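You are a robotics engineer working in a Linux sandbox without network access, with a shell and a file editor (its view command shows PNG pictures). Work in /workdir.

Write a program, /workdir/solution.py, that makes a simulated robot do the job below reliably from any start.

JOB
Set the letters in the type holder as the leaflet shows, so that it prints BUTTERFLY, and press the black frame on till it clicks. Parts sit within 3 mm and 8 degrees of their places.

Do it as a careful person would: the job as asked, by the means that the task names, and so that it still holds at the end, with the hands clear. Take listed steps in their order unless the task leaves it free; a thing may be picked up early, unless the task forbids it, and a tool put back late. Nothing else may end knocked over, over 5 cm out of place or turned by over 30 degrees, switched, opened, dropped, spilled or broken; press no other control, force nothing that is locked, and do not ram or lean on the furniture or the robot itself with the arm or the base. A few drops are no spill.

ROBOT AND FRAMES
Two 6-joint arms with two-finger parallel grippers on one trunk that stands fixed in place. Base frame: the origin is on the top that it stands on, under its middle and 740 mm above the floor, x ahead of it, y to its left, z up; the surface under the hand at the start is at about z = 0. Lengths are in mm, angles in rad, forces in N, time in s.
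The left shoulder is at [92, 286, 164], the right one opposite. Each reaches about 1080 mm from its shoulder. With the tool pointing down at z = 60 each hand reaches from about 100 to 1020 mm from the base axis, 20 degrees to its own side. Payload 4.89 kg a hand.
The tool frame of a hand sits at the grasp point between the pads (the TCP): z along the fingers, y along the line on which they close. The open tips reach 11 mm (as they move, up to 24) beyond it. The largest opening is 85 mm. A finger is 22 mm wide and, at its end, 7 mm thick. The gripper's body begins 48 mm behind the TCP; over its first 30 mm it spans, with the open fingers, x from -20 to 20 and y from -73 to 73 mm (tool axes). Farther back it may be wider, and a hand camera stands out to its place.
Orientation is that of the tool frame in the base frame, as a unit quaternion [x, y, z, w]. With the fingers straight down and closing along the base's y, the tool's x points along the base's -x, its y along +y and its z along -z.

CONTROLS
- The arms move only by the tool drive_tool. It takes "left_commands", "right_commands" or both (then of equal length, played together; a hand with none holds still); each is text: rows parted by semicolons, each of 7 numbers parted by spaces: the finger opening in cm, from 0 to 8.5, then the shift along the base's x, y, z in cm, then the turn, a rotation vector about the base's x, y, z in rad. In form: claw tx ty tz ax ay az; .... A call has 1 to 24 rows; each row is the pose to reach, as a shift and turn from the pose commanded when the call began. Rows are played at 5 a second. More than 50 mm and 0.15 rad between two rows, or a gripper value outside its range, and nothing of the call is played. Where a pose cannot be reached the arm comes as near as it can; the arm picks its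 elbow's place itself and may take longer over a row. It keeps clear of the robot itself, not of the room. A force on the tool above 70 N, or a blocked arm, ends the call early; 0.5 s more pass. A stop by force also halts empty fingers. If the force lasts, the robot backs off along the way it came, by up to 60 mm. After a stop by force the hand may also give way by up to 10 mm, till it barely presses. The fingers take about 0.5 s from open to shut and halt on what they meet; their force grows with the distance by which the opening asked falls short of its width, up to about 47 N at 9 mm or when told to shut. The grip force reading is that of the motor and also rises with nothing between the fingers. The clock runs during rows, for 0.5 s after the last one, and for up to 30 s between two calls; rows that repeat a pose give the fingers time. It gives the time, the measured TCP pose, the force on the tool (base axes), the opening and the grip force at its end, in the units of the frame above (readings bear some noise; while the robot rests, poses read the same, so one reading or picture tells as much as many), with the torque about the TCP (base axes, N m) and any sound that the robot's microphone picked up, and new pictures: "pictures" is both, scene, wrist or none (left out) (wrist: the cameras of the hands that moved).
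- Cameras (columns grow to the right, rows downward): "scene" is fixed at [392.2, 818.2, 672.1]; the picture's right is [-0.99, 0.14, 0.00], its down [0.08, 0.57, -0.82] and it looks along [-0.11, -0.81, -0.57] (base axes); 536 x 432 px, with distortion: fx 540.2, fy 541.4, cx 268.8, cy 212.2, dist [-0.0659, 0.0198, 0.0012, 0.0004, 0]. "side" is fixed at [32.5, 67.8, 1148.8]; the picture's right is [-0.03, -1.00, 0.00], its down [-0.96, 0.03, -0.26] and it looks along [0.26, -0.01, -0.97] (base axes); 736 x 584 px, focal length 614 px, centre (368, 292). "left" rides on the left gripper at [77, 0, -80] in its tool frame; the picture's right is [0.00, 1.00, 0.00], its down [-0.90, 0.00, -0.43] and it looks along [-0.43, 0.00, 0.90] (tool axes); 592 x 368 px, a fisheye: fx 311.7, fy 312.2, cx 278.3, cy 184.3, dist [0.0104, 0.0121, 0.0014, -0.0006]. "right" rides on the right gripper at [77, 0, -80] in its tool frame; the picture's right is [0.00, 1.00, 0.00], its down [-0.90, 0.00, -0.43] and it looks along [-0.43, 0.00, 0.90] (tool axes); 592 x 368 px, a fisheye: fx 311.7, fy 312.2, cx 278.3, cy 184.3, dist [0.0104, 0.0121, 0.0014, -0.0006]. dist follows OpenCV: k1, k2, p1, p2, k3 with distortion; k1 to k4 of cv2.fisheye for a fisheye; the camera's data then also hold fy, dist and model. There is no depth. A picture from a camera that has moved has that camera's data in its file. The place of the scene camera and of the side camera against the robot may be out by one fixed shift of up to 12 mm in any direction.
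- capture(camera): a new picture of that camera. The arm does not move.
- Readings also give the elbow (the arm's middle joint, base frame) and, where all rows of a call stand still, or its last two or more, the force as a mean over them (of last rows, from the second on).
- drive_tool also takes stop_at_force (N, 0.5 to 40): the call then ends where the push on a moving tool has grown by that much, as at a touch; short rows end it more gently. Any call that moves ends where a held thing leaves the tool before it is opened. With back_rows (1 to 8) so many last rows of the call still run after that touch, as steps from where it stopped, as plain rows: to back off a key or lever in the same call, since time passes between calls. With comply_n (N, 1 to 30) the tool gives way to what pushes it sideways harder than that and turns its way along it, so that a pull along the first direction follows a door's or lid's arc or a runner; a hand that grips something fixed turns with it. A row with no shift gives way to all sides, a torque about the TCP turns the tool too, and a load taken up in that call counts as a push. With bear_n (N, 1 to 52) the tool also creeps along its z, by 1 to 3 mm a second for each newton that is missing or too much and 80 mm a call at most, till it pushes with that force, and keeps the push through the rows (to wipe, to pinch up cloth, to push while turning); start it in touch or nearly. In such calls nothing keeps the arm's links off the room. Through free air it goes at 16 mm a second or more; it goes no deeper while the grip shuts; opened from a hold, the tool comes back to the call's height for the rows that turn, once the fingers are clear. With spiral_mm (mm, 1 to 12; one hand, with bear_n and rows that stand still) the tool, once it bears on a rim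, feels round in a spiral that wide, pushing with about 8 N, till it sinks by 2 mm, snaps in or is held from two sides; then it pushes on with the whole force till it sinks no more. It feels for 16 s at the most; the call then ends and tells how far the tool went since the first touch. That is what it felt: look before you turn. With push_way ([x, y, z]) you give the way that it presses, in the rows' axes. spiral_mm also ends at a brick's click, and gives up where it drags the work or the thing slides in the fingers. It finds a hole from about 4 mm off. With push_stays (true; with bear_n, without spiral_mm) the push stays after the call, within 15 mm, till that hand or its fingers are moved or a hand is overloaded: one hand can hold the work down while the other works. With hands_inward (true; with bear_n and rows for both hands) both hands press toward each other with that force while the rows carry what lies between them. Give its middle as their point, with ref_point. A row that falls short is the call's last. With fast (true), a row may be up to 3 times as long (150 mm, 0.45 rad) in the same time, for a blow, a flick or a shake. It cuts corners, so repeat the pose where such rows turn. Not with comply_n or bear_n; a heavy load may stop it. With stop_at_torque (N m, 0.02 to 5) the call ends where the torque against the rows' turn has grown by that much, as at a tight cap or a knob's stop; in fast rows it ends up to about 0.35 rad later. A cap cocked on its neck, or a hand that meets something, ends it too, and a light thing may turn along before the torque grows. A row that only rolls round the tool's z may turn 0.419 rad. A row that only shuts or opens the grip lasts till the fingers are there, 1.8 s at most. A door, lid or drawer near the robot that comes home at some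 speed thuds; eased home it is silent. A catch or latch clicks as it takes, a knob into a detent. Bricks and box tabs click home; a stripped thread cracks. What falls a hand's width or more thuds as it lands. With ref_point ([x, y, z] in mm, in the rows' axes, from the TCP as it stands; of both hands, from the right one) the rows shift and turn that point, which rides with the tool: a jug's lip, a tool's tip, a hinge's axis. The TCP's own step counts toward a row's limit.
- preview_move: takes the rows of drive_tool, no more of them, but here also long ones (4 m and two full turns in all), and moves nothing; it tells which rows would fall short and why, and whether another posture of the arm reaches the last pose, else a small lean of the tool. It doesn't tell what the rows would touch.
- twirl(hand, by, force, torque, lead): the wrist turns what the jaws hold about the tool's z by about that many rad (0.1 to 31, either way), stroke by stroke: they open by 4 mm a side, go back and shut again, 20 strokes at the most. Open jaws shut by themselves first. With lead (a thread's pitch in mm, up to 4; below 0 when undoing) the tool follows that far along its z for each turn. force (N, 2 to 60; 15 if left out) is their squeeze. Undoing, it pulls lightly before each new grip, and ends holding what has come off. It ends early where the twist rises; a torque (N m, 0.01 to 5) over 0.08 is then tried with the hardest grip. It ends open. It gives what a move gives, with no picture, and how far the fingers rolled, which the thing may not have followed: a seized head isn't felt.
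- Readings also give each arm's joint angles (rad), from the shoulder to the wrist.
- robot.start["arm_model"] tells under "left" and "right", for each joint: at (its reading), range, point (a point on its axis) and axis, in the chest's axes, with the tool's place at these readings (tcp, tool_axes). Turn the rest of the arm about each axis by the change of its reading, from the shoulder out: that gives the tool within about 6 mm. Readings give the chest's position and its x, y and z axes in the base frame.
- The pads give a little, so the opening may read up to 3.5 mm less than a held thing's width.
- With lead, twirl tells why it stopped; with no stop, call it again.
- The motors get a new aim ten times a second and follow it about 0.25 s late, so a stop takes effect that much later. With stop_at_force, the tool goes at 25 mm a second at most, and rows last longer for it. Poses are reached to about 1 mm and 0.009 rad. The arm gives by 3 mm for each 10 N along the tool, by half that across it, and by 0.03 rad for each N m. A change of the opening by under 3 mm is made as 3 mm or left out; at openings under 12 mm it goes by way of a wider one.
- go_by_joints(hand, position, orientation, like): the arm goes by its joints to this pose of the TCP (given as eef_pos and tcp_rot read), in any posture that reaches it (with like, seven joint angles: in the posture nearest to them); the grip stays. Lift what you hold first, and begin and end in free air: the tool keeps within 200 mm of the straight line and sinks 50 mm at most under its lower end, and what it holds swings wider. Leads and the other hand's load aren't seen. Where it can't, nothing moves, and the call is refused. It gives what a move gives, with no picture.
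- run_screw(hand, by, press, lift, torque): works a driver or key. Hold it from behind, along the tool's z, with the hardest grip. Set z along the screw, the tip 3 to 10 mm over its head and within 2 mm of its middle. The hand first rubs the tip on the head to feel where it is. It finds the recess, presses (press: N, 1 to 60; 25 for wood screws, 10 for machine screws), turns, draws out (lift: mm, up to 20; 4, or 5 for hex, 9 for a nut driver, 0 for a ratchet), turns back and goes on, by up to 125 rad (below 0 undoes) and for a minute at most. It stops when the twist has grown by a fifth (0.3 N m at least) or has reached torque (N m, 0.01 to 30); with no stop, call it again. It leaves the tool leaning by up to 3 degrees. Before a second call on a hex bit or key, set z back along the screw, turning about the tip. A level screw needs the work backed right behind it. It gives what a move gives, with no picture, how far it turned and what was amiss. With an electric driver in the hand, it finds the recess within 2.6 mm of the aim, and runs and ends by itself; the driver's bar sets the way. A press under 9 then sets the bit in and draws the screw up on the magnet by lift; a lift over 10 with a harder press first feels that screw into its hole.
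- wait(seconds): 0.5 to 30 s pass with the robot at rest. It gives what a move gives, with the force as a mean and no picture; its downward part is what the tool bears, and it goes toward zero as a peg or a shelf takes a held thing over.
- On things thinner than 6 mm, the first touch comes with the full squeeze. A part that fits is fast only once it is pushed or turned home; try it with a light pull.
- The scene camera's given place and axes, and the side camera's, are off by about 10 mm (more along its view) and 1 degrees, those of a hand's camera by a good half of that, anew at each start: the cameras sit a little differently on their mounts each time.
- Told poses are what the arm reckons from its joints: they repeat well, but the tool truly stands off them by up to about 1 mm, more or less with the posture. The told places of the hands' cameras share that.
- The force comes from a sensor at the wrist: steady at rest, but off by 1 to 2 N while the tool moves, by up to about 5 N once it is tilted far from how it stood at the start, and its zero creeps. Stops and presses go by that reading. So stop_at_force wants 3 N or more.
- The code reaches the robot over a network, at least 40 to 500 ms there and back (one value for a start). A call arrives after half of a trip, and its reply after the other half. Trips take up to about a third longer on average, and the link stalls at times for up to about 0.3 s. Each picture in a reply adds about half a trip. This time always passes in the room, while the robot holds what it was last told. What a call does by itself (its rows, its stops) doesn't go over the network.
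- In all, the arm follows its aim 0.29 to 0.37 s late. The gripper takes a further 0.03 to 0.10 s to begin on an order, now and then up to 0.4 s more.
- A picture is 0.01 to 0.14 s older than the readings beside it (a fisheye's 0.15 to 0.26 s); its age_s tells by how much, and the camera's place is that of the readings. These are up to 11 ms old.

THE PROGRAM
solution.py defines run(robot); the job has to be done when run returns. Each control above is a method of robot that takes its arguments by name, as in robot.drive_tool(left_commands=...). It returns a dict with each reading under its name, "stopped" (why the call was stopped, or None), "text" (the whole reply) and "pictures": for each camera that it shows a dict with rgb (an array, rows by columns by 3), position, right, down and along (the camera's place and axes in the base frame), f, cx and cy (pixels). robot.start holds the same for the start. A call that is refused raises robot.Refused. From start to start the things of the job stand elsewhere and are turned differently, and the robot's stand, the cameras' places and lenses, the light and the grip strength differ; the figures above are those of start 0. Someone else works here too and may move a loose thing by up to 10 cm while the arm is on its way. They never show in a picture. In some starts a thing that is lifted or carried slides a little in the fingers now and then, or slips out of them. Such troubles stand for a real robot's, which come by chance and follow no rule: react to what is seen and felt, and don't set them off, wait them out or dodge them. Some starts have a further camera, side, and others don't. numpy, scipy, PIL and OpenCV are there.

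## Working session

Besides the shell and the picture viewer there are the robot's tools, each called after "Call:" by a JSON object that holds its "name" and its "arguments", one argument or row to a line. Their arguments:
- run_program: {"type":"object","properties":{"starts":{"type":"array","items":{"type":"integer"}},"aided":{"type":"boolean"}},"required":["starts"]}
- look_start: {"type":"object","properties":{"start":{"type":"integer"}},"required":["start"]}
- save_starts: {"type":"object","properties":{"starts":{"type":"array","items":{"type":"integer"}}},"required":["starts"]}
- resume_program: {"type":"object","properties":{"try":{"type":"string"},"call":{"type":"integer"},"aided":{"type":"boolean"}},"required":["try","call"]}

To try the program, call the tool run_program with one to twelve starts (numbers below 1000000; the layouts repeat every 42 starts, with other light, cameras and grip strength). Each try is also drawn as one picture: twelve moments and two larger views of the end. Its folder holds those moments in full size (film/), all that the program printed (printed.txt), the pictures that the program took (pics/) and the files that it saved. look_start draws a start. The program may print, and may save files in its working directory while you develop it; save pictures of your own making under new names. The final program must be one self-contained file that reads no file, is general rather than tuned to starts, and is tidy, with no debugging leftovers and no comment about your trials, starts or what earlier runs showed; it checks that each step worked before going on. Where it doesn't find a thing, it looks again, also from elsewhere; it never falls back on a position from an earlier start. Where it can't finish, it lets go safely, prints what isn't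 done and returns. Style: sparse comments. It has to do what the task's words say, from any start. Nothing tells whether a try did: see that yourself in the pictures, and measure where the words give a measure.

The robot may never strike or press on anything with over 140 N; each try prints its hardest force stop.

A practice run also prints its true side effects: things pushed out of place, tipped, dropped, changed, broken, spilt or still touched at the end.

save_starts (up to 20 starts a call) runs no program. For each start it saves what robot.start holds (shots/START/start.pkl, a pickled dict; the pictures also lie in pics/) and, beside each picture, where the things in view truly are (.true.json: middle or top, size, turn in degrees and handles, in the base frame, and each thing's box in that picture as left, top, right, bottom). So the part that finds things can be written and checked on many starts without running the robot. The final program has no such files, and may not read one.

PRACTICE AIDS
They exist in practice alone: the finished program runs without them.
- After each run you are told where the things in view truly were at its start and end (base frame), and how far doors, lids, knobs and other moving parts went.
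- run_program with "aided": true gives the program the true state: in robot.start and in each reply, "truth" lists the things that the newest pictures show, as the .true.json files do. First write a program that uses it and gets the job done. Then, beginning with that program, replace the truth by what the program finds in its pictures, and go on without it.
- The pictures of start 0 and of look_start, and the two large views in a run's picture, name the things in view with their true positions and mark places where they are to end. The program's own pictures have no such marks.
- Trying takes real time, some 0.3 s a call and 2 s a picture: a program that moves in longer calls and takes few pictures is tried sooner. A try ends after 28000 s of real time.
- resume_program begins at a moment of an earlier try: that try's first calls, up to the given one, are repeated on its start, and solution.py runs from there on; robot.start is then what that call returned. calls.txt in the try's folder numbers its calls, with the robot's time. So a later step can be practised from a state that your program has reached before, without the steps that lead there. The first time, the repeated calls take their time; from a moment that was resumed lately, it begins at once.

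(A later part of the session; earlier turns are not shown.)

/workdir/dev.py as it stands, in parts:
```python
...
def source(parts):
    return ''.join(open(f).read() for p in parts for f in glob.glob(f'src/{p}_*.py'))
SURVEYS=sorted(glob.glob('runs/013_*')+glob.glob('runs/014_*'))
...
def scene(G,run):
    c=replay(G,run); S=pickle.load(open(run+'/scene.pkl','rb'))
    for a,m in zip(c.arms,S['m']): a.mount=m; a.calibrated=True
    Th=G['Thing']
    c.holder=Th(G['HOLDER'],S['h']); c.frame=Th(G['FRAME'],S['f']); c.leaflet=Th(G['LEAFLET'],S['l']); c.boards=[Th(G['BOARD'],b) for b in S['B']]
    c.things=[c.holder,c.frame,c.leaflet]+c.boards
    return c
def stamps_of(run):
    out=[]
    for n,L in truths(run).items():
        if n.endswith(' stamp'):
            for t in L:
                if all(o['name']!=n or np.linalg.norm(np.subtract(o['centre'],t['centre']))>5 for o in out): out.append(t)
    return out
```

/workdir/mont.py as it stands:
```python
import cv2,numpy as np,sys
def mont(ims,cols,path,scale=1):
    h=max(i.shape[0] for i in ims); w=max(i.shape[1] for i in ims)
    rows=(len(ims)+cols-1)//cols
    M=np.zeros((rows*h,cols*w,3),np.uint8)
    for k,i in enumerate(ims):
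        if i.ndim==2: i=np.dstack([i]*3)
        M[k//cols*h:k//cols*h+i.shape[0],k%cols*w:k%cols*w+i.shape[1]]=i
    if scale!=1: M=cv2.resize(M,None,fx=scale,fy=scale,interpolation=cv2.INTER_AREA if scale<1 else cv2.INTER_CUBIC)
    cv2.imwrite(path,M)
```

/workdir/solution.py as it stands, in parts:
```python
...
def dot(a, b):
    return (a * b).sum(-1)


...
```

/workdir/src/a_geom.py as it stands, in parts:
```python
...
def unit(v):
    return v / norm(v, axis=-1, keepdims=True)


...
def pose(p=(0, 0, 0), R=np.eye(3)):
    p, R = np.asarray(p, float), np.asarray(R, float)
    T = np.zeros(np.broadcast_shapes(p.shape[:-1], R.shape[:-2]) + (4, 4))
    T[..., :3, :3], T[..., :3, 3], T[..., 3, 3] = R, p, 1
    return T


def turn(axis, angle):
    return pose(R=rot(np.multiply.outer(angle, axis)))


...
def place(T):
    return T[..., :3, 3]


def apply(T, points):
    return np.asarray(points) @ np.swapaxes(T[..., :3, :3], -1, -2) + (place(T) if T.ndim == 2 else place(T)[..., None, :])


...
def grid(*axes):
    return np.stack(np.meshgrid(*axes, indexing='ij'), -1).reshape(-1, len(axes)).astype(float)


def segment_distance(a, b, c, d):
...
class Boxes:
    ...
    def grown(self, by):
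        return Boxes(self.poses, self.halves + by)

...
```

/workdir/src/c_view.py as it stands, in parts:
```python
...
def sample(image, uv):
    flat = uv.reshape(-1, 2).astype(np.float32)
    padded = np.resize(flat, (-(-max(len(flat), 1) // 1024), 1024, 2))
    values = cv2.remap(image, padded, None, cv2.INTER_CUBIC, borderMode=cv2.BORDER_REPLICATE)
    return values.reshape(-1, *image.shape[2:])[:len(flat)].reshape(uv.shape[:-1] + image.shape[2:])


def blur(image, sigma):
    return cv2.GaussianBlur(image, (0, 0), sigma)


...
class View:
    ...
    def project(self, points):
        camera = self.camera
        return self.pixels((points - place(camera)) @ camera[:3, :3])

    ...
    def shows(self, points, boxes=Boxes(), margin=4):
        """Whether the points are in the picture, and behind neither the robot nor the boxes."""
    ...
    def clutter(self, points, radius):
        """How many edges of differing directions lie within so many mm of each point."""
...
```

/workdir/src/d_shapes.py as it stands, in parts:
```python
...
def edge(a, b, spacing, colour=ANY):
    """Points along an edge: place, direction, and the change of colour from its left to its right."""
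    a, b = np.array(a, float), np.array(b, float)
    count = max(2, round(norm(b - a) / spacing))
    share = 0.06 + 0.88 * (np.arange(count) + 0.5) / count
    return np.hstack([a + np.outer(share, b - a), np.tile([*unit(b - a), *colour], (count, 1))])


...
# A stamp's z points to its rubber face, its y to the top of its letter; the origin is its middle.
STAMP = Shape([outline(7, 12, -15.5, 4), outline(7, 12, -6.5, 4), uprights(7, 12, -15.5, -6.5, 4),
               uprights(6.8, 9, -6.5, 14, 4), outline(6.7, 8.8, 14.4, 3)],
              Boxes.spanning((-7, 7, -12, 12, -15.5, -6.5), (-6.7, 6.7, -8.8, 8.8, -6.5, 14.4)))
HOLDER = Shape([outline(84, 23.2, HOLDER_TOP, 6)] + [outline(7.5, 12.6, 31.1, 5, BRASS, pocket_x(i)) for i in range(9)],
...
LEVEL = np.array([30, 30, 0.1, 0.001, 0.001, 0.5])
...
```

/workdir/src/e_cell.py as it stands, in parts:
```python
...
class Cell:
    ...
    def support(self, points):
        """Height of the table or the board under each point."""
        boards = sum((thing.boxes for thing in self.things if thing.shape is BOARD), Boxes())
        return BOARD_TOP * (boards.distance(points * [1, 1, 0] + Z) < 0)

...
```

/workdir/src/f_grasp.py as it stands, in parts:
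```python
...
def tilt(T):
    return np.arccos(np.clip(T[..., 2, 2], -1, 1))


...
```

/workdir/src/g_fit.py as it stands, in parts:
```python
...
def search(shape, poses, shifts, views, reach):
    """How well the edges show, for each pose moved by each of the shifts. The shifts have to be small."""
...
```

View /workdir/v/a.png

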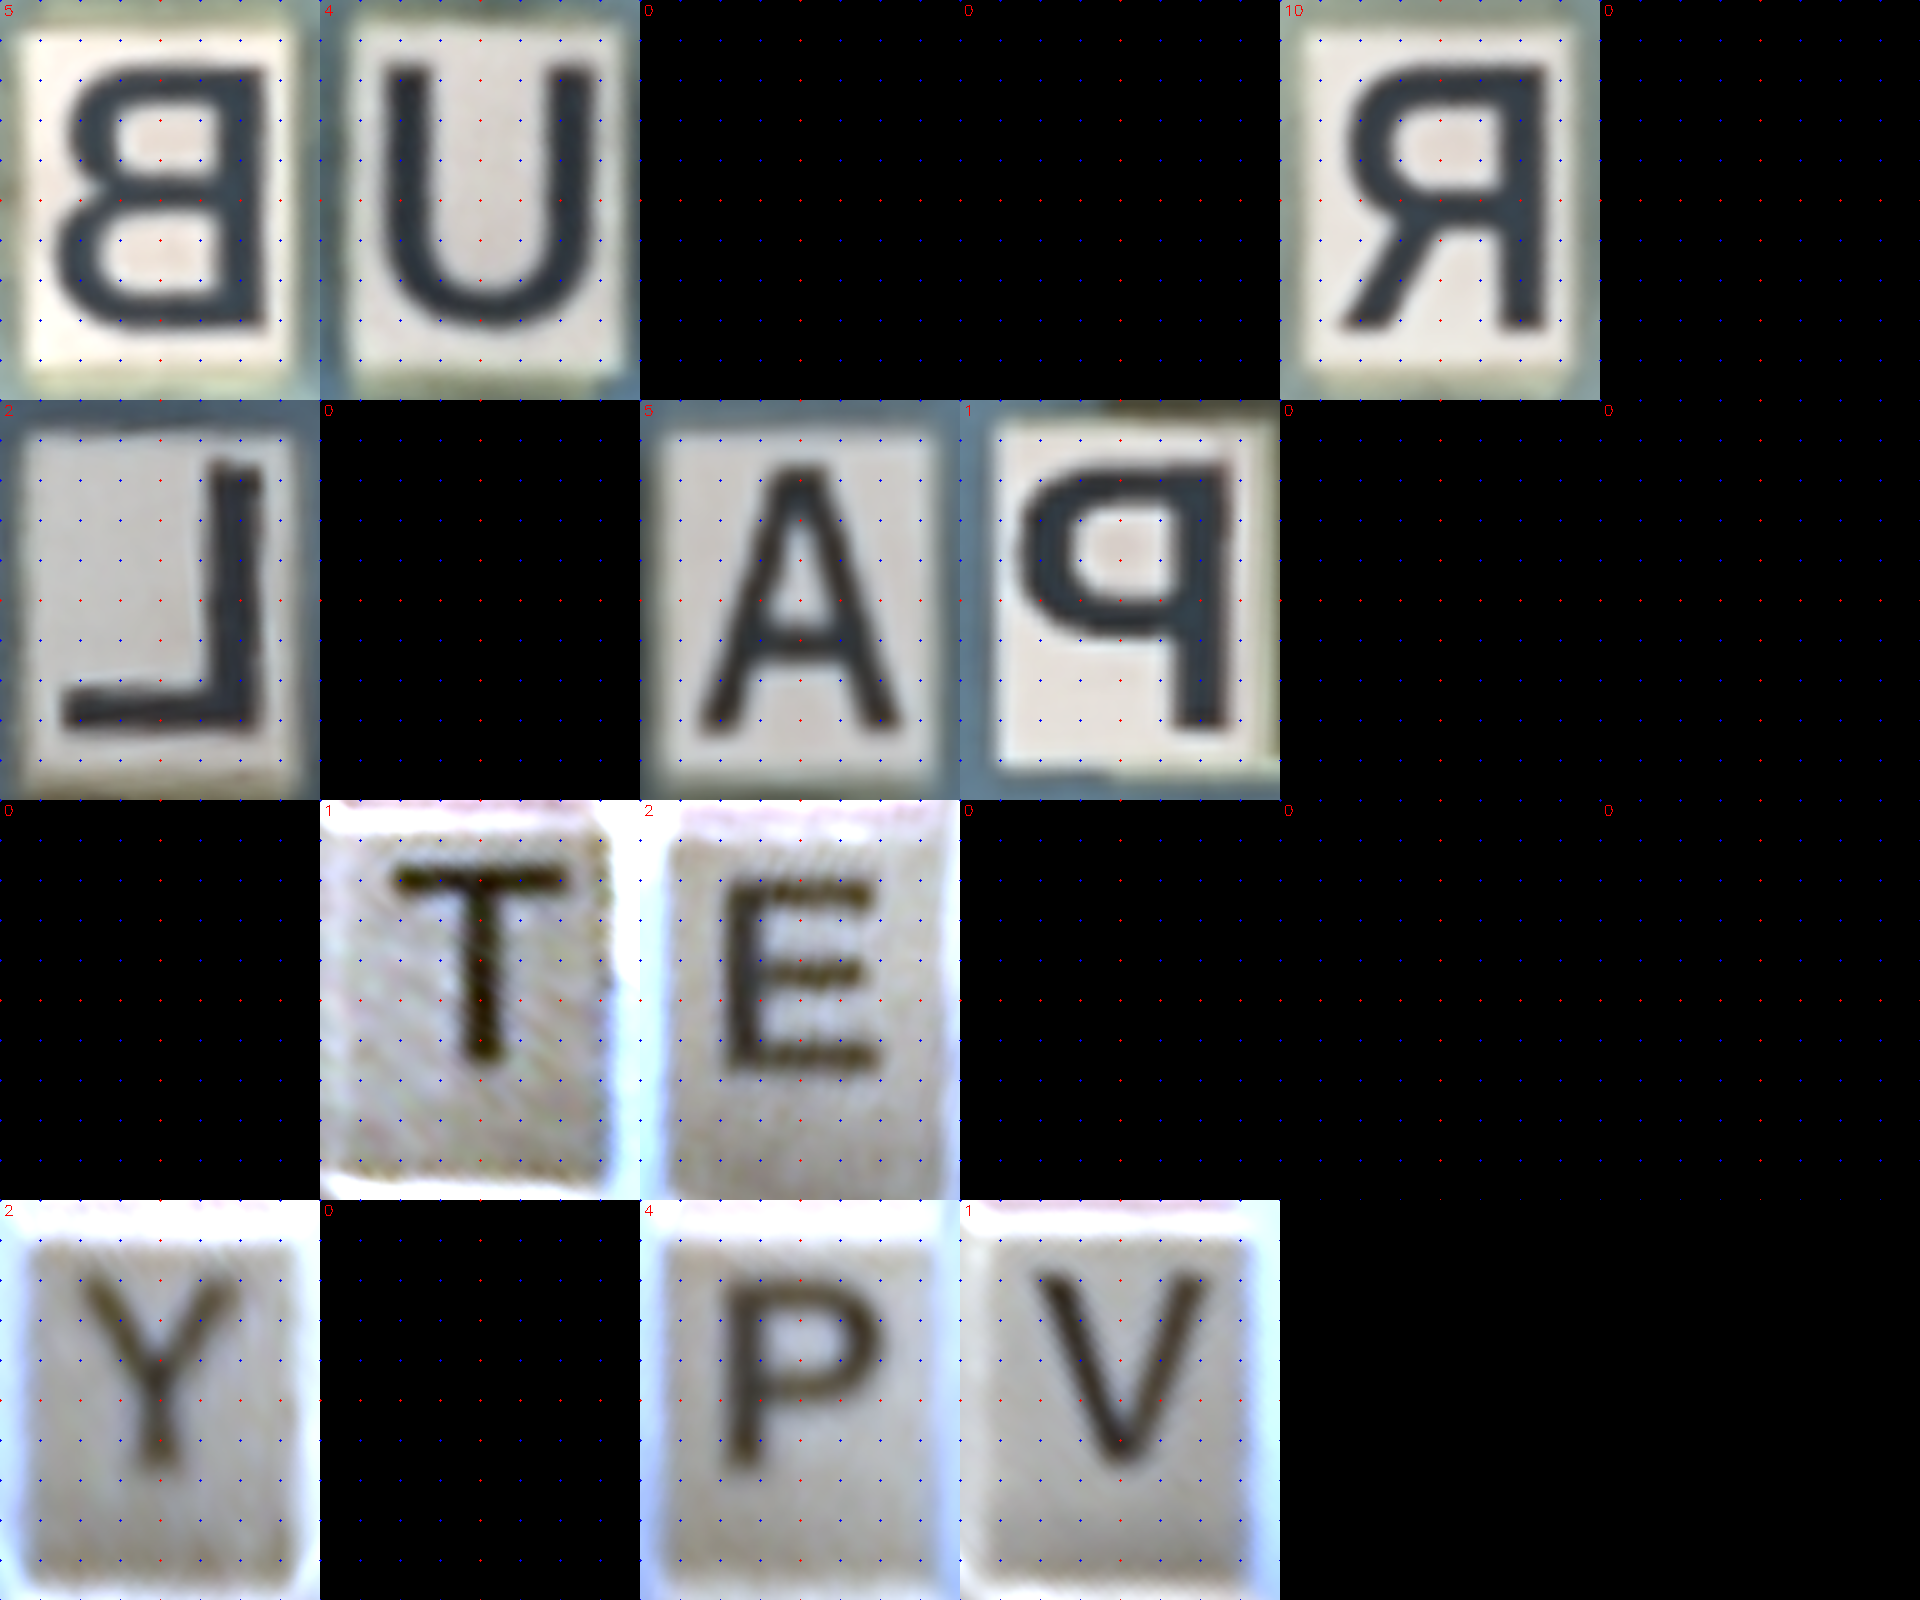

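```bash
cd /workdir && cat > src/i_stamps.py <<'EOF'
# ---------------------------------------------------------------- finding and reading the stamps

STEM, BOWL = [(-4.1, -7), (-4.1, 7)], [(-4.1, 5.6), (1.4, 5.6), (3.1, 4.8), (3.8, 2.7), (3, 0.4), (1.3, -0.6), (-4.1, -0.6)]
STROKES = {
    'A': [[(-4.4, -7), (0, 6.8), (4.4, -7)], [(-2.6, -2.3), (2.6, -2.3)]],
    'B': [STEM, [(-4.1, 5.6), (1.3, 5.6), (2.9, 4.9), (3.5, 3.2), (2.8, 1.3), (1.2, 0.4), (-4.1, 0.4)],
          [(1.2, 0.4), (3.3, -0.7), (4.1, -2.7), (3.3, -4.8), (1.4, -5.6), (-4.1, -5.6)]],
    'E': [STEM, [(-4.1, 5.6), (6, 5.6)], [(-4.1, 0.3), (3.6, 0.3)], [(-4.1, -5.6), (6, -5.6)]],
    'F': [STEM, [(-4.1, 5.6), (6, 5.6)], [(-4.1, -0.2), (3.6, -0.2)]],
    'L': [STEM, [(-4.1, -5.6), (6, -5.6)]],
    'P': [STEM, [(-4.1, 5.6), (1.4, 5.6), (3.3, 4.7), (4.1, 2.4), (3.2, -0.1), (1.3, -1), (-4.1, -1)]],
    'R': [STEM, BOWL, [(0.7, -0.8), (4.2, -7)]],
    'T': [[(0, -7), (0, 5.6)], [(-6, 5.6), (6, 5.6)]],
    'U': [[(-4.1, 7), (-4.1, -2), (-3.2, -4.4), (-1.2, -5.6), (1.2, -5.6), (3.2, -4.4), (4.1, -2), (4.1, 7)]],
    'V': [[(-4.4, 7), (0, -6.8), (4.4, 7)]],
    'Y': [[(-4.4, 7), (0, -0.6), (4.4, 7)], [(0, -0.6), (0, -7)]]}
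LETTERS = sorted(STROKES)
FACE_GRID = grid(np.linspace(-7.6, 7.6, 39), np.linspace(-9.2, 9.2, 47), [0])
# Where a letter reads the right way round: the rubber face, seen from within, and the label on the front.
FACES = [(pose([0, 0, 15.2], np.diag([-1, 1, 1])), 1), (pose([0, -9, 5.7], np.column_stack([X, Z, -Y])), 0.76)]
HALF_TURN = turn(Z, np.pi)


def glyph(strokes):
    ink = np.min([segment_distance(np.array([*a, 0.]), np.array([*b, 0.]), FACE_GRID, FACE_GRID + 1e-3)
                  for stroke in strokes for a, b in zip(stroke, stroke[1:])], 0) - 1.03
    ink = np.maximum(ink, (abs(FACE_GRID[:, :2]) - [5.2, 6.6]).max(1))
    return blur(np.clip(ink / 0.4, -0.5, 0.5).reshape(39, 47).astype(np.float32), 1.2)[4:-4, 4:-4]


GLYPHS = [glyph(STROKES[letter]) for letter in LETTERS]


def read_letter(T, views, boxes):
    """How like each letter a stamp at pose T looks, and how well its printed faces were seen."""
    likeness, total = np.zeros(len(LETTERS)), 0
    for view, (face, scale) in itertools.product(views, FACES):
        points, eye = apply(T @ face, scale * FACE_GRID), apply(inv(T @ face), view.eye)
        detail = scale * view.focal[0] * eye[2] / dot(eye, eye)
        if eye[2] > 0.3 * norm(eye) and view.shows(points.reshape(39, 47, 3)[6::13, 7::16], boxes).all():
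            patch = sample(view.tone, view.project(points).reshape(39, 47, 2)) @ np.float32([0.5, 0.35, 0.15])
            likeness += detail ** 3 * np.array([cv2.matchTemplate(patch, g, cv2.TM_CCOEFF_NORMED).max() for g in GLYPHS])
            total += detail ** 3
    return likeness / (total + 1e-6), total


class Stamp(Thing):
    def __init__(self, T, slack):
        super().__init__(STAMP, T, slack)
        self.letter, self.match, self.likeness, self.seen, self.failed = None, 0, 0, 0, set()

    def study(self, views, boxes):
        """Fit the pose, read the letter and with it tell the front from the back."""
        self.match = fit([self], views, (3, 2, 1.5), boxes)
        readings = [read_letter(self.pose @ flip, views, boxes) for flip in (pose(), HALF_TURN)]
        flipped = readings[1][0].max() > readings[0][0].max()
        likeness, self.seen = readings[int(flipped)]
        if flipped:
            self.pose, self.expected = self.pose @ HALF_TURN, self.expected @ HALF_TURN
        self.likeness = likeness.max()
        self.lead = self.likeness - np.sort(np.append(likeness, readings[1 - flipped][0]))[-2]
        self.letter = LETTERS[np.argmax(likeness)] if self.likeness > 0.7 and self.seen > 0.1 else None

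    @property
    def merit(self):
        return self.match + max(0, self.likeness - 0.6) - 0.04 * (self.slack is not LEVEL)


LOOSE = np.array([30, 30, 3, 0.15, 0.15, 0.5])
RESTS = np.array([turn(Z, yaw) @ rest for rest, span in ((UPRIGHT, np.pi), (UPSIDE_DOWN, np.pi), (ON_BROAD_SIDE[0], 2 * np.pi),
                                                         (ON_NARROW_SIDE[0], 2 * np.pi)) for yaw in np.arange(0, span, np.pi / 15)])


def floors(cell, point):
    """The planes that a stamp near this point may rest on: the table, a board, or the slope over a board's edge."""
    around = grid(np.arange(-24, 25, 4), np.arange(-24, 25, 4), [0])
    around = around[norm(around, axis=1) < 25]
    heights = cell.support(point + around)
    planes = [(pose([*point[:2], height]), LEVEL) for height in set(heights)]
    if len(planes) > 1:
        planes.append((pose([*point[:2], 4.3]) @ turn(unit(np.cross(heights @ around, Z)), 0.35), LOOSE))
    return planes


def views_of(point, views, boxes, most=4):
    showing = [view for view in views if view.shows(point + grid([-10, 10], [-10, 10], [0]), boxes, 12).all()]
    showing.sort(key=lambda view: norm(view.eye - point))
    return [view for view in showing[:most] if norm(view.eye - point) < 1.7 * norm(showing[0].eye - point)]


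def examine(cell, point, views, boxes):
    """The stamp that best explains what the views show near a point."""
    shifts = grid(np.arange(-12, 13, 1.5), np.arange(-12, 13, 1.5), [0])
    guesses = []
    for plane, slack in floors(cell, point):
        scores = search(STAMP, plane @ RESTS, shifts, views, 2)
        guesses += [(row.max(), pose(shifts[row.argmax()]) @ plane @ rest, slack) for row, rest in zip(scores, RESTS)]
    stamps = []
    for _, T, slack in sorted(guesses, key=lambda guess: -guess[0]):
        if len(stamps) < 6 and not any(slack is s.slack and abs(place(T) - s.middle).max() < 3 and
                                       abs(T[:3, :3].T @ s.pose[:3, :3]).diagonal().min() > 0.95 and T[:3, 2] @ s.pose[:3, 2] > 0
                                       for s in stamps):
            stamps.append(Stamp(T, slack))
    for stamp in stamps:
        stamp.study(views, boxes)
    return max(stamps, key=lambda stamp: stamp.merit)


def busy_spots(cell, points, views, boxes):
    """Those of the points around which the views show the most edges, the busiest first."""
    total, weight = np.zeros(len(points)), np.full(len(points), 0.05)
    for view in views:
        distance = norm(points - view.eye, axis=1)
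        near = distance < 330
        near[near] = view.shows(points[near], boxes + view.fingers.grown(7), 12)
        total[near] += view.clutter(points[near], 15) * (200 / distance[near]) ** 3
        weight[near] += (200 / distance[near]) ** 3
    busy, spots = total / weight, []
    while busy.max() > 2:
        spots.append(points[busy.argmax()])
        busy[norm(points - spots[-1], axis=1) < 20] = 0
    return spots


EOF
sed -i 's/STAMP = Shape(\[outline(7, 12, -15.5, 4), outline(7, 12, -6.5, 4), uprights(7, 12, -15.5, -6.5, 4),/STAMP = Shape([outline(7, 11.95, -15.2, 4), outline(7, 11.95, -6.5, 4), uprights(6.9, 11.9, -15.5, -6.5, 4),/; s/uprights(6.8, 9, -6.5, 14, 4), outline(6.7, 8.8, 14.4, 3)\],/uprights(6.85, 8.9, -6.5, 13, 4), outline(6.7, 8.6, 14.2, 3)],/; s/(-6.7, 6.7, -8.8, 8.8, -6.5, 14.4)))/(-6.8, 6.8, -8.7, 8.7, -6.5, 14.2)))/' src/d_shapes.py
cat > t7.py <<'EOF'
from dev import *
exec(source('abcdefghi'))
out=[]
for run in SURVEYS[int(sys.argv[1])::2]:
    c=scene(globals(),run); h=c.holder.middle; TS=stamps_of(run); t0=time.time()
    R=[v for v in c.views if v.arm is c.right]; L=[v for v in c.views if v.arm is c.left]
    V=c.views if len(sys.argv)>2 else R[:12]+L[:11]
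    P=grid(np.arange(-310,300,4),np.arange(-460,460,4),[16])+h; P[:,2]+=c.support(P)
    boxes=c.holder.boxes+c.frame.boxes+c.leaflet.boxes
    P=P[boxes.distance(P)>5]
    spots=busy_spots(c,P,V,boxes); found=[]; junk=[]
    for p in spots:
        if any(s.boxes.distance(p)<9 for s in found): continue
        W=views_of(p,V,boxes)
        if not W: continue
        s=examine(c,p,W,boxes); s.nv=len(W)
        t=min(TS,key=lambda t:norm(t['centre']-s.middle)); e=norm(t['centre']-s.middle)
        if e<14:
            found.append(s); t['hit']=1
            dy=(np.degrees(np.arctan2(s.pose[1,0],s.pose[0,0]))-t['yaw']+180)%360-180
            bad=e>1.6 or s.letter!=t['name'][7].upper() or abs(np.degrees(tilt(s.pose))-t['tilt'])>3 or (t['tilt']<50 and abs(dy)>2.5)
            out.append((s.match,s.likeness,s.lead))
            if bad or s.likeness<0.85 or s.lead<0.08: print(run[-7:],'BAD' if bad else '   ',t['name'][7],t['tilt'],'->',s.letter,'tilt %.0f e %.1f dy %.0f match %.2f like %.2f lead %.2f seen %.2f nv %d'%(np.degrees(tilt(s.pose)),e,dy,s.match,s.likeness,s.lead,s.seen,s.nv))
        else: junk.append((s.match,s.likeness))
    print(run,len(spots),'missed',[(t['name'][7],t['centre']) for t in TS if 'hit' not in t],'junk max',np.max(junk,0),round(time.time()-t0))
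print(np.percentile(out,[0,5,25,50],axis=0))
EOF
export OMP_NUM_THREADS=1 OPENBLAS_NUM_THREADS=1; (python3 t7.py 0 > v/o0.txt 2>&1 &) ; python3 t7.py 1 > v/o1.txt 2>&1; sleep 15; cat v/o0.txt v/o1.txt
```

```text
start43 BAD y 0 -> Y tilt 0 e 0.7 dy -3 match 0.70 like 0.97 lead 0.26 seen 8.95 nv 4
start43 BAD b 23 -> B tilt 19 e 2.5 dy 1 match 0.60 like 0.93 lead 0.09 seen 7.72 nv 4
start43     v 0 -> V tilt 0 e 0.9 dy -0 match 0.68 like 0.96 lead 0.08 seen 3.40 nv 3
start43 BAD p 0 -> None tilt 180 e 3.8 dy -2 match 0.40 like 0.42 lead 0.02 seen 0.08 nv 4
start43 BAD e 0 -> None tilt 99 e 7.9 dy -171 match 0.30 like 0.32 lead 0.07 seen 2.40 nv 4
start43 BAD y 0 -> None tilt 180 e 10.0 dy 0 match 0.35 like 0.46 lead 0.33 seen 0.14 nv 4
start43 BAD a 0 -> None tilt 0 e 5.3 dy 178 match 0.46 like 0.47 lead 0.07 seen 13.97 nv 4
start43 BAD p 0 -> None tilt 99 e 9.1 dy 94 match 0.31 like 0.43 lead 0.09 seen 0.48 nv 3
start43 BAD t 0 -> None tilt 0 e 4.1 dy -175 match 0.39 like 0.62 lead 0.07 seen 5.20 nv 4
start43 BAD p 0 -> None tilt 99 e 9.3 dy 81 match 0.36 like 0.21 lead 0.06 seen 1.83 nv 4
start43 BAD r 0 -> R tilt 0 e 8.9 dy -7 match 0.50 like 0.81 lead 0.13 seen 2.45 nv 1
start43 BAD v 0 -> None tilt 0 e 6.3 dy -2 match 0.37 like 0.56 lead 0.12 seen 3.54 nv 4
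start43 BAD e 0 -> None tilt 90 e 11.6 dy 12 match 0.33 like 0.38 lead 0.06 seen 0.03 nv 4
start43 BAD v 0 -> None tilt 0 e 2.9 dy 5 match 0.37 like 0.33 lead 0.01 seen 4.26 nv 3
start43 BAD t 0 -> None tilt 90 e 10.9 dy -42 match 0.31 like 0.29 lead 0.05 seen 0.33 nv 4
runs/013_start43 78 missed [] junk max [0.41 0.88] 26
start49 BAD l 0 -> L tilt 0 e 0.6 dy 3 match 0.53 like 0.95 lead 0.37 seen 8.40 nv 2
start49     v 0 -> V tilt 0 e 0.6 dy -0 match 0.66 like 0.97 lead 0.07 seen 6.19 nv 4
start49 BAD r 99 -> None tilt 99 e 0.9 dy 179 match 0.57 like 0.20 lead 0.08 seen 1.12 nv 4
start49 BAD y 99 -> None tilt 99 e 0.5 dy -178 match 0.43 like 0.03 lead 0.03 seen 1.30 nv 3
start49 BAD p 0 -> None tilt 0 e 3.3 dy -4 match 0.36 like 0.61 lead 0.06 seen 5.42 nv 4
start49 BAD t 0 -> None tilt 99 e 10.2 dy 1 match 0.34 like 0.32 lead 0.01 seen 0.12 nv 4
start49 BAD t 0 -> None tilt 180 e 7.1 dy -3 match 0.32 like 0.42 lead 0.04 seen 0.25 nv 4
start49 BAD e 0 -> None tilt 99 e 8.5 dy -82 match 0.36 like 0.48 lead 0.13 seen 0.09 nv 4
start49 BAD u 0 -> None tilt 90 e 11.7 dy -89 match 0.39 like 0.19 lead 0.19 seen 0.02 nv 2
start49 BAD l 0 -> L tilt 0 e 1.9 dy -6 match 0.38 like 0.83 lead 0.33 seen 2.87 nv 3
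start49 BAD t 0 -> None tilt 99 e 8.4 dy 176 match 0.26 like 0.44 lead 0.26 seen 3.29 nv 4
start49 BAD b 0 -> None tilt 0 e 4.0 dy 89 match 0.44 like 0.36 lead 0.01 seen 13.67 nv 3
start49 BAD t 0 -> None tilt 0 e 8.0 dy 3 match 0.32 like 0.35 lead 0.04 seen 8.26 nv 4
start49 BAD e 0 -> None tilt 180 e 7.8 dy 177 match 0.33 like 0.47 lead 0.01 seen 0.02 nv 4
start49 BAD a 0 -> None tilt 0 e 7.3 dy 6 match 0.37 like 0.46 lead 0.04 seen 10.10 nv 3
start49 BAD f 0 -> None tilt 17 e 6.7 dy -9 match 0.36 like 0.58 lead 0.02 seen 3.52 nv 4
start49 BAD p 0 -> None tilt 0 e 13.7 dy -179 match 0.31 like 0.39 lead 0.02 seen 6.65 nv 4
runs/013_start49 73 missed [] junk max [0.46 0.57] 24
start55 BAD f 24 -> None tilt 158 e 4.8 dy 171 match 0.47 like 0.38 lead 0.00 seen 0.21 nv 4
start55 BAD e 19 -> E tilt 18 e 1.7 dy 0 match 0.62 like 0.94 lead 0.21 seen 2.55 nv 3
start55     v 0 -> V tilt 0 e 0.7 dy -0 match 0.67 like 0.94 lead 0.07 seen 4.41 nv 4
start55 BAD b 0 -> None tilt 180 e 8.7 dy 3 match 0.46 like 0.48 lead 0.06 seen 0.02 nv 3
start55 BAD t 0 -> None tilt 0 e 9.8 dy -1 match 0.34 like 0.45 lead 0.08 seen 4.30 nv 4
start55 BAD e 19 -> None tilt 180 e 5.1 dy 180 match 0.41 like 0.00 lead 0.00 seen 0.00 nv 2
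start55 BAD f 24 -> None tilt 180 e 3.6 dy 179 match 0.38 like 0.31 lead 0.01 seen 0.08 nv 4
start55 BAD y 0 -> None tilt 19 e 8.4 dy 2 match 0.38 like 0.40 lead 0.04 seen 2.93 nv 4
start55 BAD r 0 -> None tilt 180 e 4.4 dy 95 match 0.36 like 0.43 lead 0.01 seen 0.07 nv 4
start55 BAD e 19 -> E tilt 0 e 7.3 dy 2 match 0.34 like 0.85 lead 0.14 seen 3.57 nv 3
start55 BAD b 0 -> None tilt 99 e 11.7 dy -178 match 0.36 like 0.29 lead 0.17 seen 1.41 nv 3
start55 BAD y 0 -> None tilt 0 e 6.0 dy -8 match 0.37 like 0.60 lead 0.07 seen 4.76 nv 4
start55 BAD r 0 -> None tilt 158 e 12.3 dy 88 match 0.48 like 0.52 lead 0.20 seen 0.17 nv 4
start55 BAD u 0 -> None tilt 99 e 13.6 dy -178 match 0.46 like 0.35 lead 0.12 seen 0.11 nv 4
start55 BAD p 0 -> None tilt 99 e 6.6 dy 2 match 0.38 like 0.29 lead 0.04 seen 1.46 nv 4
start55 BAD t 0 -> None tilt 99 e 10.4 dy 93 match 0.25 like 0.50 lead 0.21 seen 0.32 nv 4
start55 BAD v 0 -> None tilt 0 e 8.1 dy 170 match 0.41 like 0.41 lead 0.05 seen 4.55 nv 4
start55 BAD a 0 -> None tilt 180 e 2.4 dy 176 match 0.46 like 0.00 lead 0.00 seen 0.00 nv 3
start55 BAD a 0 -> None tilt 99 e 7.9 dy -0 match 0.41 like 0.36 lead 0.08 seen 1.88 nv 4
start55 BAD l 0 -> None tilt 180 e 4.9 dy -179 match 0.40 like 0.00 lead 0.00 seen 0.00 nv 4
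start55 BAD f 24 -> None tilt 20 e 2.5 dy 18 match 0.45 like 0.60 lead 0.03 seen 6.49 nv 4
runs/014_start55 86 missed [] junk max [0.45 0.54] 35
start63 BAD r 0 -> R tilt 0 e 0.9 dy 3 match 0.59 like 0.94 lead 0.13 seen 4.62 nv 4
start63     v 0 -> V tilt 0 e 0.8 dy -1 match 0.67 like 0.95 lead 0.07 seen 4.12 nv 3
start63 BAD b 90 -> None tilt 90 e 1.0 dy -93 match 0.65 like 0.00 lead 0.00 seen 0.00 nv 1
start63 BAD u 0 -> U tilt 0 e 1.6 dy 1 match 0.64 like 0.80 lead 0.23 seen 0.51 nv 1
start63 BAD e 0 -> None tilt 180 e 11.1 dy -86 match 0.34 like 0.28 lead 0.00 seen 0.11 nv 4
start63 BAD a 0 -> None tilt 180 e 5.1 dy -1 match 0.48 like 0.45 lead 0.14 seen 0.07 nv 3
start63 BAD f 0 -> None tilt 90 e 11.3 dy 22 match 0.34 like 0.25 lead 0.07 seen 0.10 nv 2
start63 BAD p 0 -> None tilt 0 e 3.6 dy -4 match 0.37 like 0.62 lead 0.08 seen 3.93 nv 4
start63 BAD t 0 -> None tilt 0 e 5.5 dy 167 match 0.37 like 0.55 lead 0.09 seen 1.65 nv 4
start63 BAD t 0 -> None tilt 180 e 6.7 dy -88 match 0.34 like 0.44 lead 0.03 seen 0.03 nv 4
start63 BAD p 0 -> None tilt 180 e 4.8 dy 1 match 0.29 like 0.35 lead 0.05 seen 0.09 nv 4
start63 BAD e 0 -> None tilt 99 e 11.8 dy -6 match 0.40 like 0.36 lead 0.09 seen 1.36 nv 3
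runs/014_start63 71 missed [] junk max [0.47 0.65] 24
start65 BAD u 90 -> None tilt 90 e 0.8 dy -65 match 0.63 like 0.41 lead 0.05 seen 0.06 nv 4
start65 BAD e 90 -> None tilt 90 e 0.4 dy 16 match 0.56 like 0.34 lead 0.11 seen 0.33 nv 4
start65 BAD f 0 -> None tilt 180 e 7.8 dy 179 match 0.41 like 0.34 lead 0.02 seen 0.07 nv 4
start65 BAD t 0 -> None tilt 0 e 12.8 dy 68 match 0.31 like 0.47 lead 0.08 seen 3.95 nv 4
start65 BAD p 0 -> None tilt 180 e 5.5 dy -0 match 0.38 like 0.39 lead 0.02 seen 0.04 nv 4
start65 BAD u 90 -> None tilt 83 e 13.2 dy -156 match 0.37 like 0.48 lead 0.11 seen 0.08 nv 4
start65 BAD e 90 -> None tilt 90 e 2.5 dy 81 match 0.37 like 0.49 lead 0.04 seen 0.27 nv 4
start65 BAD a 0 -> None tilt 180 e 6.4 dy 92 match 0.34 like 0.00 lead 0.00 seen 0.00 nv 4
start65 BAD r 0 -> None tilt 99 e 8.1 dy 178 match 0.53 like 0.52 lead 0.04 seen 0.17 nv 3
start65 BAD b 0 -> None tilt 180 e 9.0 dy -106 match 0.35 like 0.00 lead 0.00 seen 0.00 nv 2
start65 BAD v 0 -> None tilt 0 e 5.4 dy -0 match 0.36 like 0.66 lead 0.23 seen 5.86 nv 4
start65 BAD v 0 -> None tilt 99 e 6.4 dy 1 match 0.35 like 0.40 lead 0.01 seen 0.05 nv 4
start65 BAD p 0 -> None tilt 99 e 8.9 dy 95 match 0.28 like 0.37 lead 0.03 seen 0.29 nv 4
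runs/014_start65 68 missed [] junk max [0.55 0.69] 31
start77 BAD e 0 -> E tilt 0 e 0.8 dy -3 match 0.56 like 0.94 lead 0.15 seen 8.09 nv 4
start77     a 0 -> A tilt 0 e 0.5 dy -1 match 0.67 like 0.97 lead 0.08 seen 13.92 nv 4
start77 BAD f 90 -> None tilt 105 e 5.2 dy -170 match 0.40 like 0.00 lead 0.00 seen 0.00 nv 3
start77 BAD l 0 -> None tilt 99 e 7.6 dy 171 match 0.39 like 0.59 lead 0.12 seen 3.92 nv 4
start77 BAD b 99 -> None tilt 180 e 5.9 dy -4 match 0.35 like 0.12 lead 0.05 seen 0.08 nv 4
start77 BAD y 90 -> None tilt 90 e 0.3 dy 75 match 0.66 like 0.66 lead 0.11 seen 0.11 nv 4
start77 BAD t 0 -> None tilt 18 e 4.2 dy -177 match 0.39 like 0.59 lead 0.23 seen 2.81 nv 3
start77 BAD t 0 -> None tilt 0 e 7.6 dy -84 match 0.33 like 0.45 lead 0.18 seen 4.22 nv 4
start77 BAD p 0 -> None tilt 180 e 7.1 dy -94 match 0.32 like 0.32 lead 0.02 seen 0.50 nv 4
start77 BAD p 0 -> None tilt 0 e 2.9 dy -1 match 0.40 like 0.45 lead 0.04 seen 4.66 nv 4
start77 BAD p 0 -> None tilt 99 e 8.2 dy 163 match 0.29 like 0.31 lead 0.08 seen 1.95 nv 4
start77 BAD e 0 -> None tilt 90 e 12.5 dy -139 match 0.34 like 0.00 lead 0.00 seen 0.00 nv 4
start77 BAD t 0 -> T tilt 0 e 0.6 dy -4 match 0.60 like 0.95 lead 0.24 seen 4.05 nv 4
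start77 BAD t 0 -> None tilt 0 e 1.4 dy 18 match 0.45 like 0.59 lead 0.12 seen 3.74 nv 4
start77 BAD t 0 -> None tilt 0 e 4.3 dy -178 match 0.48 like 0.66 lead 0.18 seen 4.07 nv 3
runs/014_start77 72 missed [] junk max [0.51 0.53] 27
[[0.25 0.   0.  ]
 [0.31 0.01 0.  ]
 [0.37 0.4  0.05]
 [0.52 0.66 0.1 ]]
start45     v 0 -> V tilt 0 e 0.8 dy 2 match 0.65 like 0.95 lead 0.08 seen 3.72 nv 3
start45 BAD t 90 -> None tilt 90 e 0.5 dy 2 match 0.66 like 0.68 lead 0.16 seen 0.86 nv 4
start45 BAD t 90 -> None tilt 90 e 0.1 dy -166 match 0.61 like 0.56 lead 0.05 seen 0.03 nv 3
start45 BAD b 0 -> None tilt 99 e 9.9 dy 175 match 0.29 like 0.34 lead 0.00 seen 2.36 nv 4
start45 BAD e 90 -> None tilt 90 e 0.4 dy -163 match 0.59 like 0.56 lead 0.04 seen 0.01 nv 3
start45 BAD r 0 -> None tilt 99 e 8.1 dy 4 match 0.37 like 0.14 lead 0.00 seen 1.85 nv 4
start45 BAD p 0 -> None tilt 0 e 6.7 dy -92 match 0.36 like 0.49 lead 0.20 seen 3.60 nv 4
start45 BAD t 90 -> None tilt 99 e 8.8 dy -144 match 0.40 like 0.36 lead 0.05 seen 3.56 nv 4
start45 BAD u 0 -> U tilt 0 e 2.3 dy -8 match 0.45 like 0.81 lead 0.32 seen 0.80 nv 4
start45 BAD p 0 -> None tilt 99 e 9.8 dy 175 match 0.36 like 0.32 lead 0.15 seen 1.62 nv 4
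start45 BAD f 0 -> None tilt 180 e 7.4 dy 89 match 0.34 like 0.43 lead 0.03 seen 0.07 nv 4
start45 BAD f 0 -> None tilt 90 e 9.6 dy -88 match 0.41 like 0.31 lead 0.11 seen 0.04 nv 4
start45 BAD l 0 -> None tilt 0 e 6.2 dy -3 match 0.39 like 0.47 lead 0.05 seen 4.33 nv 4
start45 BAD a 0 -> None tilt 0 e 5.2 dy -178 match 0.51 like 0.48 lead 0.02 seen 4.39 nv 3
start45 BAD v 0 -> None tilt 0 e 4.0 dy -180 match 0.42 like 0.50 lead 0.10 seen 3.18 nv 4
start45 BAD y 0 -> None tilt 99 e 6.9 dy 2 match 0.29 like 0.26 lead 0.01 seen 1.54 nv 4
runs/013_start45 76 missed [] junk max [0.39 0.64] 28
start52     v 0 -> V tilt 0 e 0.7 dy -0 match 0.73 like 0.95 lead 0.08 seen 5.72 nv 4
start52 BAD f 90 -> None tilt 90 e 0.2 dy 4 match 0.68 like 0.00 lead 0.00 seen 0.00 nv 4
start52 BAD t 90 -> None tilt 90 e 0.8 dy 107 match 0.66 like 0.00 lead 0.00 seen 0.00 nv 3
start52 BAD y 90 -> None tilt 90 e 0.6 dy 31 match 0.68 like 0.68 lead 0.02 seen 0.47 nv 4
start52 BAD t 90 -> None tilt 90 e 3.0 dy 174 match 0.39 like 0.47 lead 0.01 seen 0.50 nv 4
start52 BAD a 0 -> None tilt 99 e 11.9 dy 97 match 0.30 like 0.51 lead 0.06 seen 0.09 nv 3
start52 BAD p 0 -> None tilt 90 e 9.6 dy -41 match 0.38 like 0.54 lead 0.04 seen 0.11 nv 4
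start52 BAD b 0 -> None tilt 180 e 7.8 dy -91 match 0.38 like 0.46 lead 0.03 seen 0.03 nv 3
start52 BAD u 0 -> None tilt 99 e 12.9 dy -89 match 0.29 like 0.31 lead 0.16 seen 1.75 nv 3
start52 BAD a 0 -> None tilt 0 e 3.7 dy 21 match 0.45 like 0.44 lead 0.03 seen 4.47 nv 3
start52 BAD u 0 -> None tilt 0 e 7.5 dy -1 match 0.31 like 0.48 lead 0.00 seen 3.72 nv 4
start52 BAD b 0 -> None tilt 0 e 3.6 dy 165 match 0.43 like 0.65 lead 0.07 seen 3.78 nv 3
start52 BAD p 0 -> None tilt 99 e 7.2 dy 174 match 0.34 like 0.46 lead 0.20 seen 1.53 nv 4
runs/013_start52 82 missed [] junk max [0.61 0.54] 26
start61     v 0 -> V tilt 0 e 0.6 dy -2 match 0.62 like 0.93 lead 0.07 seen 3.60 nv 3
start61 BAD f 90 -> None tilt 90 e 0.2 dy 47 match 0.57 like 0.22 lead 0.05 seen 0.24 nv 4
start61 BAD u 17 -> U tilt 13 e 1.0 dy 1 match 0.63 like 0.90 lead 0.30 seen 1.34 nv 3
start61 BAD e 90 -> None tilt 90 e 0.4 dy -8 match 0.57 like 0.00 lead 0.00 seen 0.00 nv 1
start61 BAD y 90 -> None tilt 90 e 0.8 dy 128 match 0.67 like 0.00 lead 0.00 seen 0.00 nv 2
start61 BAD l 0 -> L tilt 0 e 1.7 dy 11 match 0.48 like 0.84 lead 0.28 seen 5.35 nv 3
start61 BAD r 0 -> None tilt 99 e 9.8 dy 72 match 0.35 like 0.36 lead 0.12 seen 1.84 nv 4
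start61 BAD b 0 -> B tilt 0 e 2.4 dy 9 match 0.43 like 0.86 lead 0.18 seen 5.49 nv 4
start61 BAD p 0 -> None tilt 99 e 8.6 dy 97 match 0.31 like 0.38 lead 0.06 seen 0.37 nv 4
start61 BAD v 0 -> None tilt 99 e 6.7 dy 179 match 0.38 like 0.51 lead 0.11 seen 1.36 nv 3
start61 BAD t 0 -> T tilt 14 e 4.3 dy 3 match 0.39 like 0.72 lead 0.23 seen 4.49 nv 4
start61 BAD b 0 -> None tilt 90 e 11.4 dy -134 match 0.34 like 0.41 lead 0.07 seen 0.07 nv 3
start61 BAD t 0 -> T tilt 99 e 6.2 dy -3 match 0.48 like 0.84 lead 0.15 seen 4.31 nv 4
start61 BAD l 0 -> L tilt 0 e 2.4 dy 2 match 0.52 like 0.89 lead 0.36 seen 5.61 nv 3
start61 BAD a 0 -> None tilt 0 e 4.1 dy -180 match 0.50 like 0.47 lead 0.10 seen 5.28 nv 3
start61 BAD p 0 -> None tilt 0 e 7.7 dy -13 match 0.32 like 0.44 lead 0.04 seen 3.68 nv 4
runs/014_start61 75 missed [] junk max [0.6  0.54] 28
start64 BAD u 0 -> U tilt 0 e 0.8 dy 3 match 0.61 like 0.96 lead 0.33 seen 12.38 nv 4
start64     v 0 -> V tilt 0 e 0.5 dy 1 match 0.69 like 0.96 lead 0.08 seen 4.31 nv 3
start64 BAD y 90 -> None tilt 90 e 0.5 dy 162 match 0.57 like 0.68 lead 0.11 seen 0.11 nv 3
start64 BAD e 0 -> None tilt 99 e 7.9 dy -174 match 0.44 like 0.42 lead 0.10 seen 0.06 nv 4
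start64 BAD p 0 -> None tilt 99 e 9.5 dy 94 match 0.25 like 0.43 lead 0.01 seen 0.31 nv 4
start64 BAD e 0 -> None tilt 180 e 8.1 dy -174 match 0.33 like 0.40 lead 0.02 seen 0.50 nv 4
start64 BAD f 0 -> None tilt 0 e 9.5 dy 4 match 0.59 like 0.51 lead 0.09 seen 1.78 nv 4
start64 BAD p 0 -> None tilt 0 e 3.2 dy -14 match 0.40 like 0.61 lead 0.10 seen 4.24 nv 4
start64 BAD l 0 -> None tilt 0 e 4.6 dy 90 match 0.33 like 0.47 lead 0.06 seen 4.81 nv 4
start64 BAD u 0 -> None tilt 99 e 11.4 dy 90 match 0.38 like 0.37 lead 0.32 seen 5.04 nv 4
start64 BAD a 0 -> None tilt 99 e 6.8 dy 178 match 0.44 like 0.49 lead 0.07 seen 1.29 nv 2
start64 BAD b 0 -> None tilt 180 e 7.4 dy 180 match 0.39 like 0.42 lead 0.05 seen 0.12 nv 4
start64 BAD r 0 -> None tilt 90 e 10.4 dy -62 match 0.32 like 0.53 lead 0.09 seen 0.20 nv 4
start64 BAD r 0 -> None tilt 0 e 9.1 dy 1 match 0.37 like 0.33 lead 0.04 seen 5.40 nv 4
start64 BAD v 0 -> None tilt 90 e 11.2 dy -104 match 0.31 like 0.46 lead 0.11 seen 0.53 nv 4
runs/014_start64 80 missed [] junk max [0.38 0.67] 27
start73 BAD l 0 -> L tilt 0 e 1.8 dy 6 match 0.53 like 0.92 lead 0.33 seen 5.07 nv 4
start73 BAD r 0 -> None tilt 0 e 7.0 dy 90 match 0.40 like 0.33 lead 0.02 seen 4.50 nv 4
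start73 BAD f 90 -> None tilt 90 e 1.0 dy 53 match 0.75 like 0.00 lead 0.00 seen 0.00 nv 1
start73 BAD u 0 -> None tilt 99 e 13.6 dy -167 match 0.44 like 0.54 lead 0.25 seen 0.06 nv 1
start73 BAD r 0 -> R tilt 0 e 0.6 dy 3 match 0.54 like 0.94 lead 0.13 seen 5.91 nv 4
start73 BAD p 0 -> None tilt 0 e 10.3 dy 161 match 0.28 like 0.34 lead 0.04 seen 3.88 nv 4
start73 BAD r 0 -> None tilt 99 e 11.7 dy -90 match 0.31 like 0.31 lead 0.19 seen 1.86 nv 4
start73 BAD t 0 -> None tilt 180 e 9.2 dy -4 match 0.38 like 0.36 lead 0.02 seen 0.04 nv 4
start73 BAD t 0 -> T tilt 0 e 6.6 dy -176 match 0.40 like 0.70 lead 0.27 seen 3.60 nv 2
start73 BAD b 0 -> None tilt 0 e 4.4 dy 173 match 0.44 like 0.53 lead 0.01 seen 4.00 nv 4
start73 BAD b 0 -> None tilt 90 e 11.3 dy 72 match 0.38 like 0.37 lead 0.17 seen 0.08 nv 4
start73 BAD v 0 -> None tilt 99 e 7.4 dy -175 match 0.33 like 0.53 lead 0.21 seen 2.56 nv 4
start73 BAD y 0 -> None tilt 0 e 13.2 dy 180 match 0.37 like 0.36 lead 0.00 seen 5.39 nv 4
start73 BAD a 0 -> None tilt 180 e 5.9 dy 1 match 0.47 like 0.22 lead 0.01 seen 0.06 nv 4
start73 BAD p 0 -> None tilt 0 e 8.4 dy -2 match 0.41 like 0.46 lead 0.04 seen 3.41 nv 4
start73 BAD y 0 -> None tilt 0 e 4.4 dy 1 match 0.46 like 0.61 lead 0.01 seen 5.37 nv 4
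start73 BAD v 0 -> None tilt 0 e 3.7 dy 1 match 0.39 like 0.67 lead 0.14 seen 4.80 nv 2
runs/014_start73 71 missed [] junk max [0.41 0.64] 27
start82 BAD b 90 -> None tilt 90 e 1.0 dy 177 match 0.55 like 0.55 lead 0.02 seen 0.03 nv 4
start82 BAD l 90 -> None tilt 90 e 0.8 dy -37 match 0.61 like 0.44 lead 0.02 seen 0.03 nv 4
start82 BAD p 0 -> None tilt 99 e 7.4 dy 167 match 0.34 like 0.30 lead 0.08 seen 1.83 nv 4
start82 BAD a 0 -> None tilt 0 e 5.9 dy 3 match 0.45 like 0.46 lead 0.00 seen 4.34 nv 4
start82 BAD p 0 -> None tilt 90 e 11.1 dy 150 match 0.29 like 0.50 lead 0.00 seen 0.12 nv 4
start82 BAD f 0 -> None tilt 180 e 11.9 dy 10 match 0.34 like 0.19 lead 0.07 seen 0.05 nv 1
start82 BAD t 0 -> None tilt 99 e 11.9 dy 89 match 0.24 like 0.24 lead 0.02 seen 2.42 nv 4
start82 BAD f 0 -> None tilt 0 e 1.8 dy 15 match 0.35 like 0.63 lead 0.05 seen 0.85 nv 1
start82 BAD p 0 -> None tilt 99 e 10.2 dy 168 match 0.37 like 0.31 lead 0.01 seen 1.79 nv 4
start82 BAD a 0 -> None tilt 180 e 5.4 dy 180 match 0.40 like 0.36 lead 0.04 seen 0.12 nv 4
start82 BAD v 0 -> None tilt 99 e 12.4 dy 6 match 0.29 like 0.29 lead 0.11 seen 1.91 nv 4
start82 BAD r 0 -> None tilt 99 e 12.0 dy 169 match 0.32 like 0.21 lead 0.01 seen 1.24 nv 4
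runs/014_start82 72 missed [('u', [37.0, -309.0, 15.0])] junk max [0.49 0.64] 27
[[0.24 0.   0.  ]
 [0.29 0.21 0.  ]
 [0.38 0.42 0.04]
 [0.55 0.65 0.1 ]]
```

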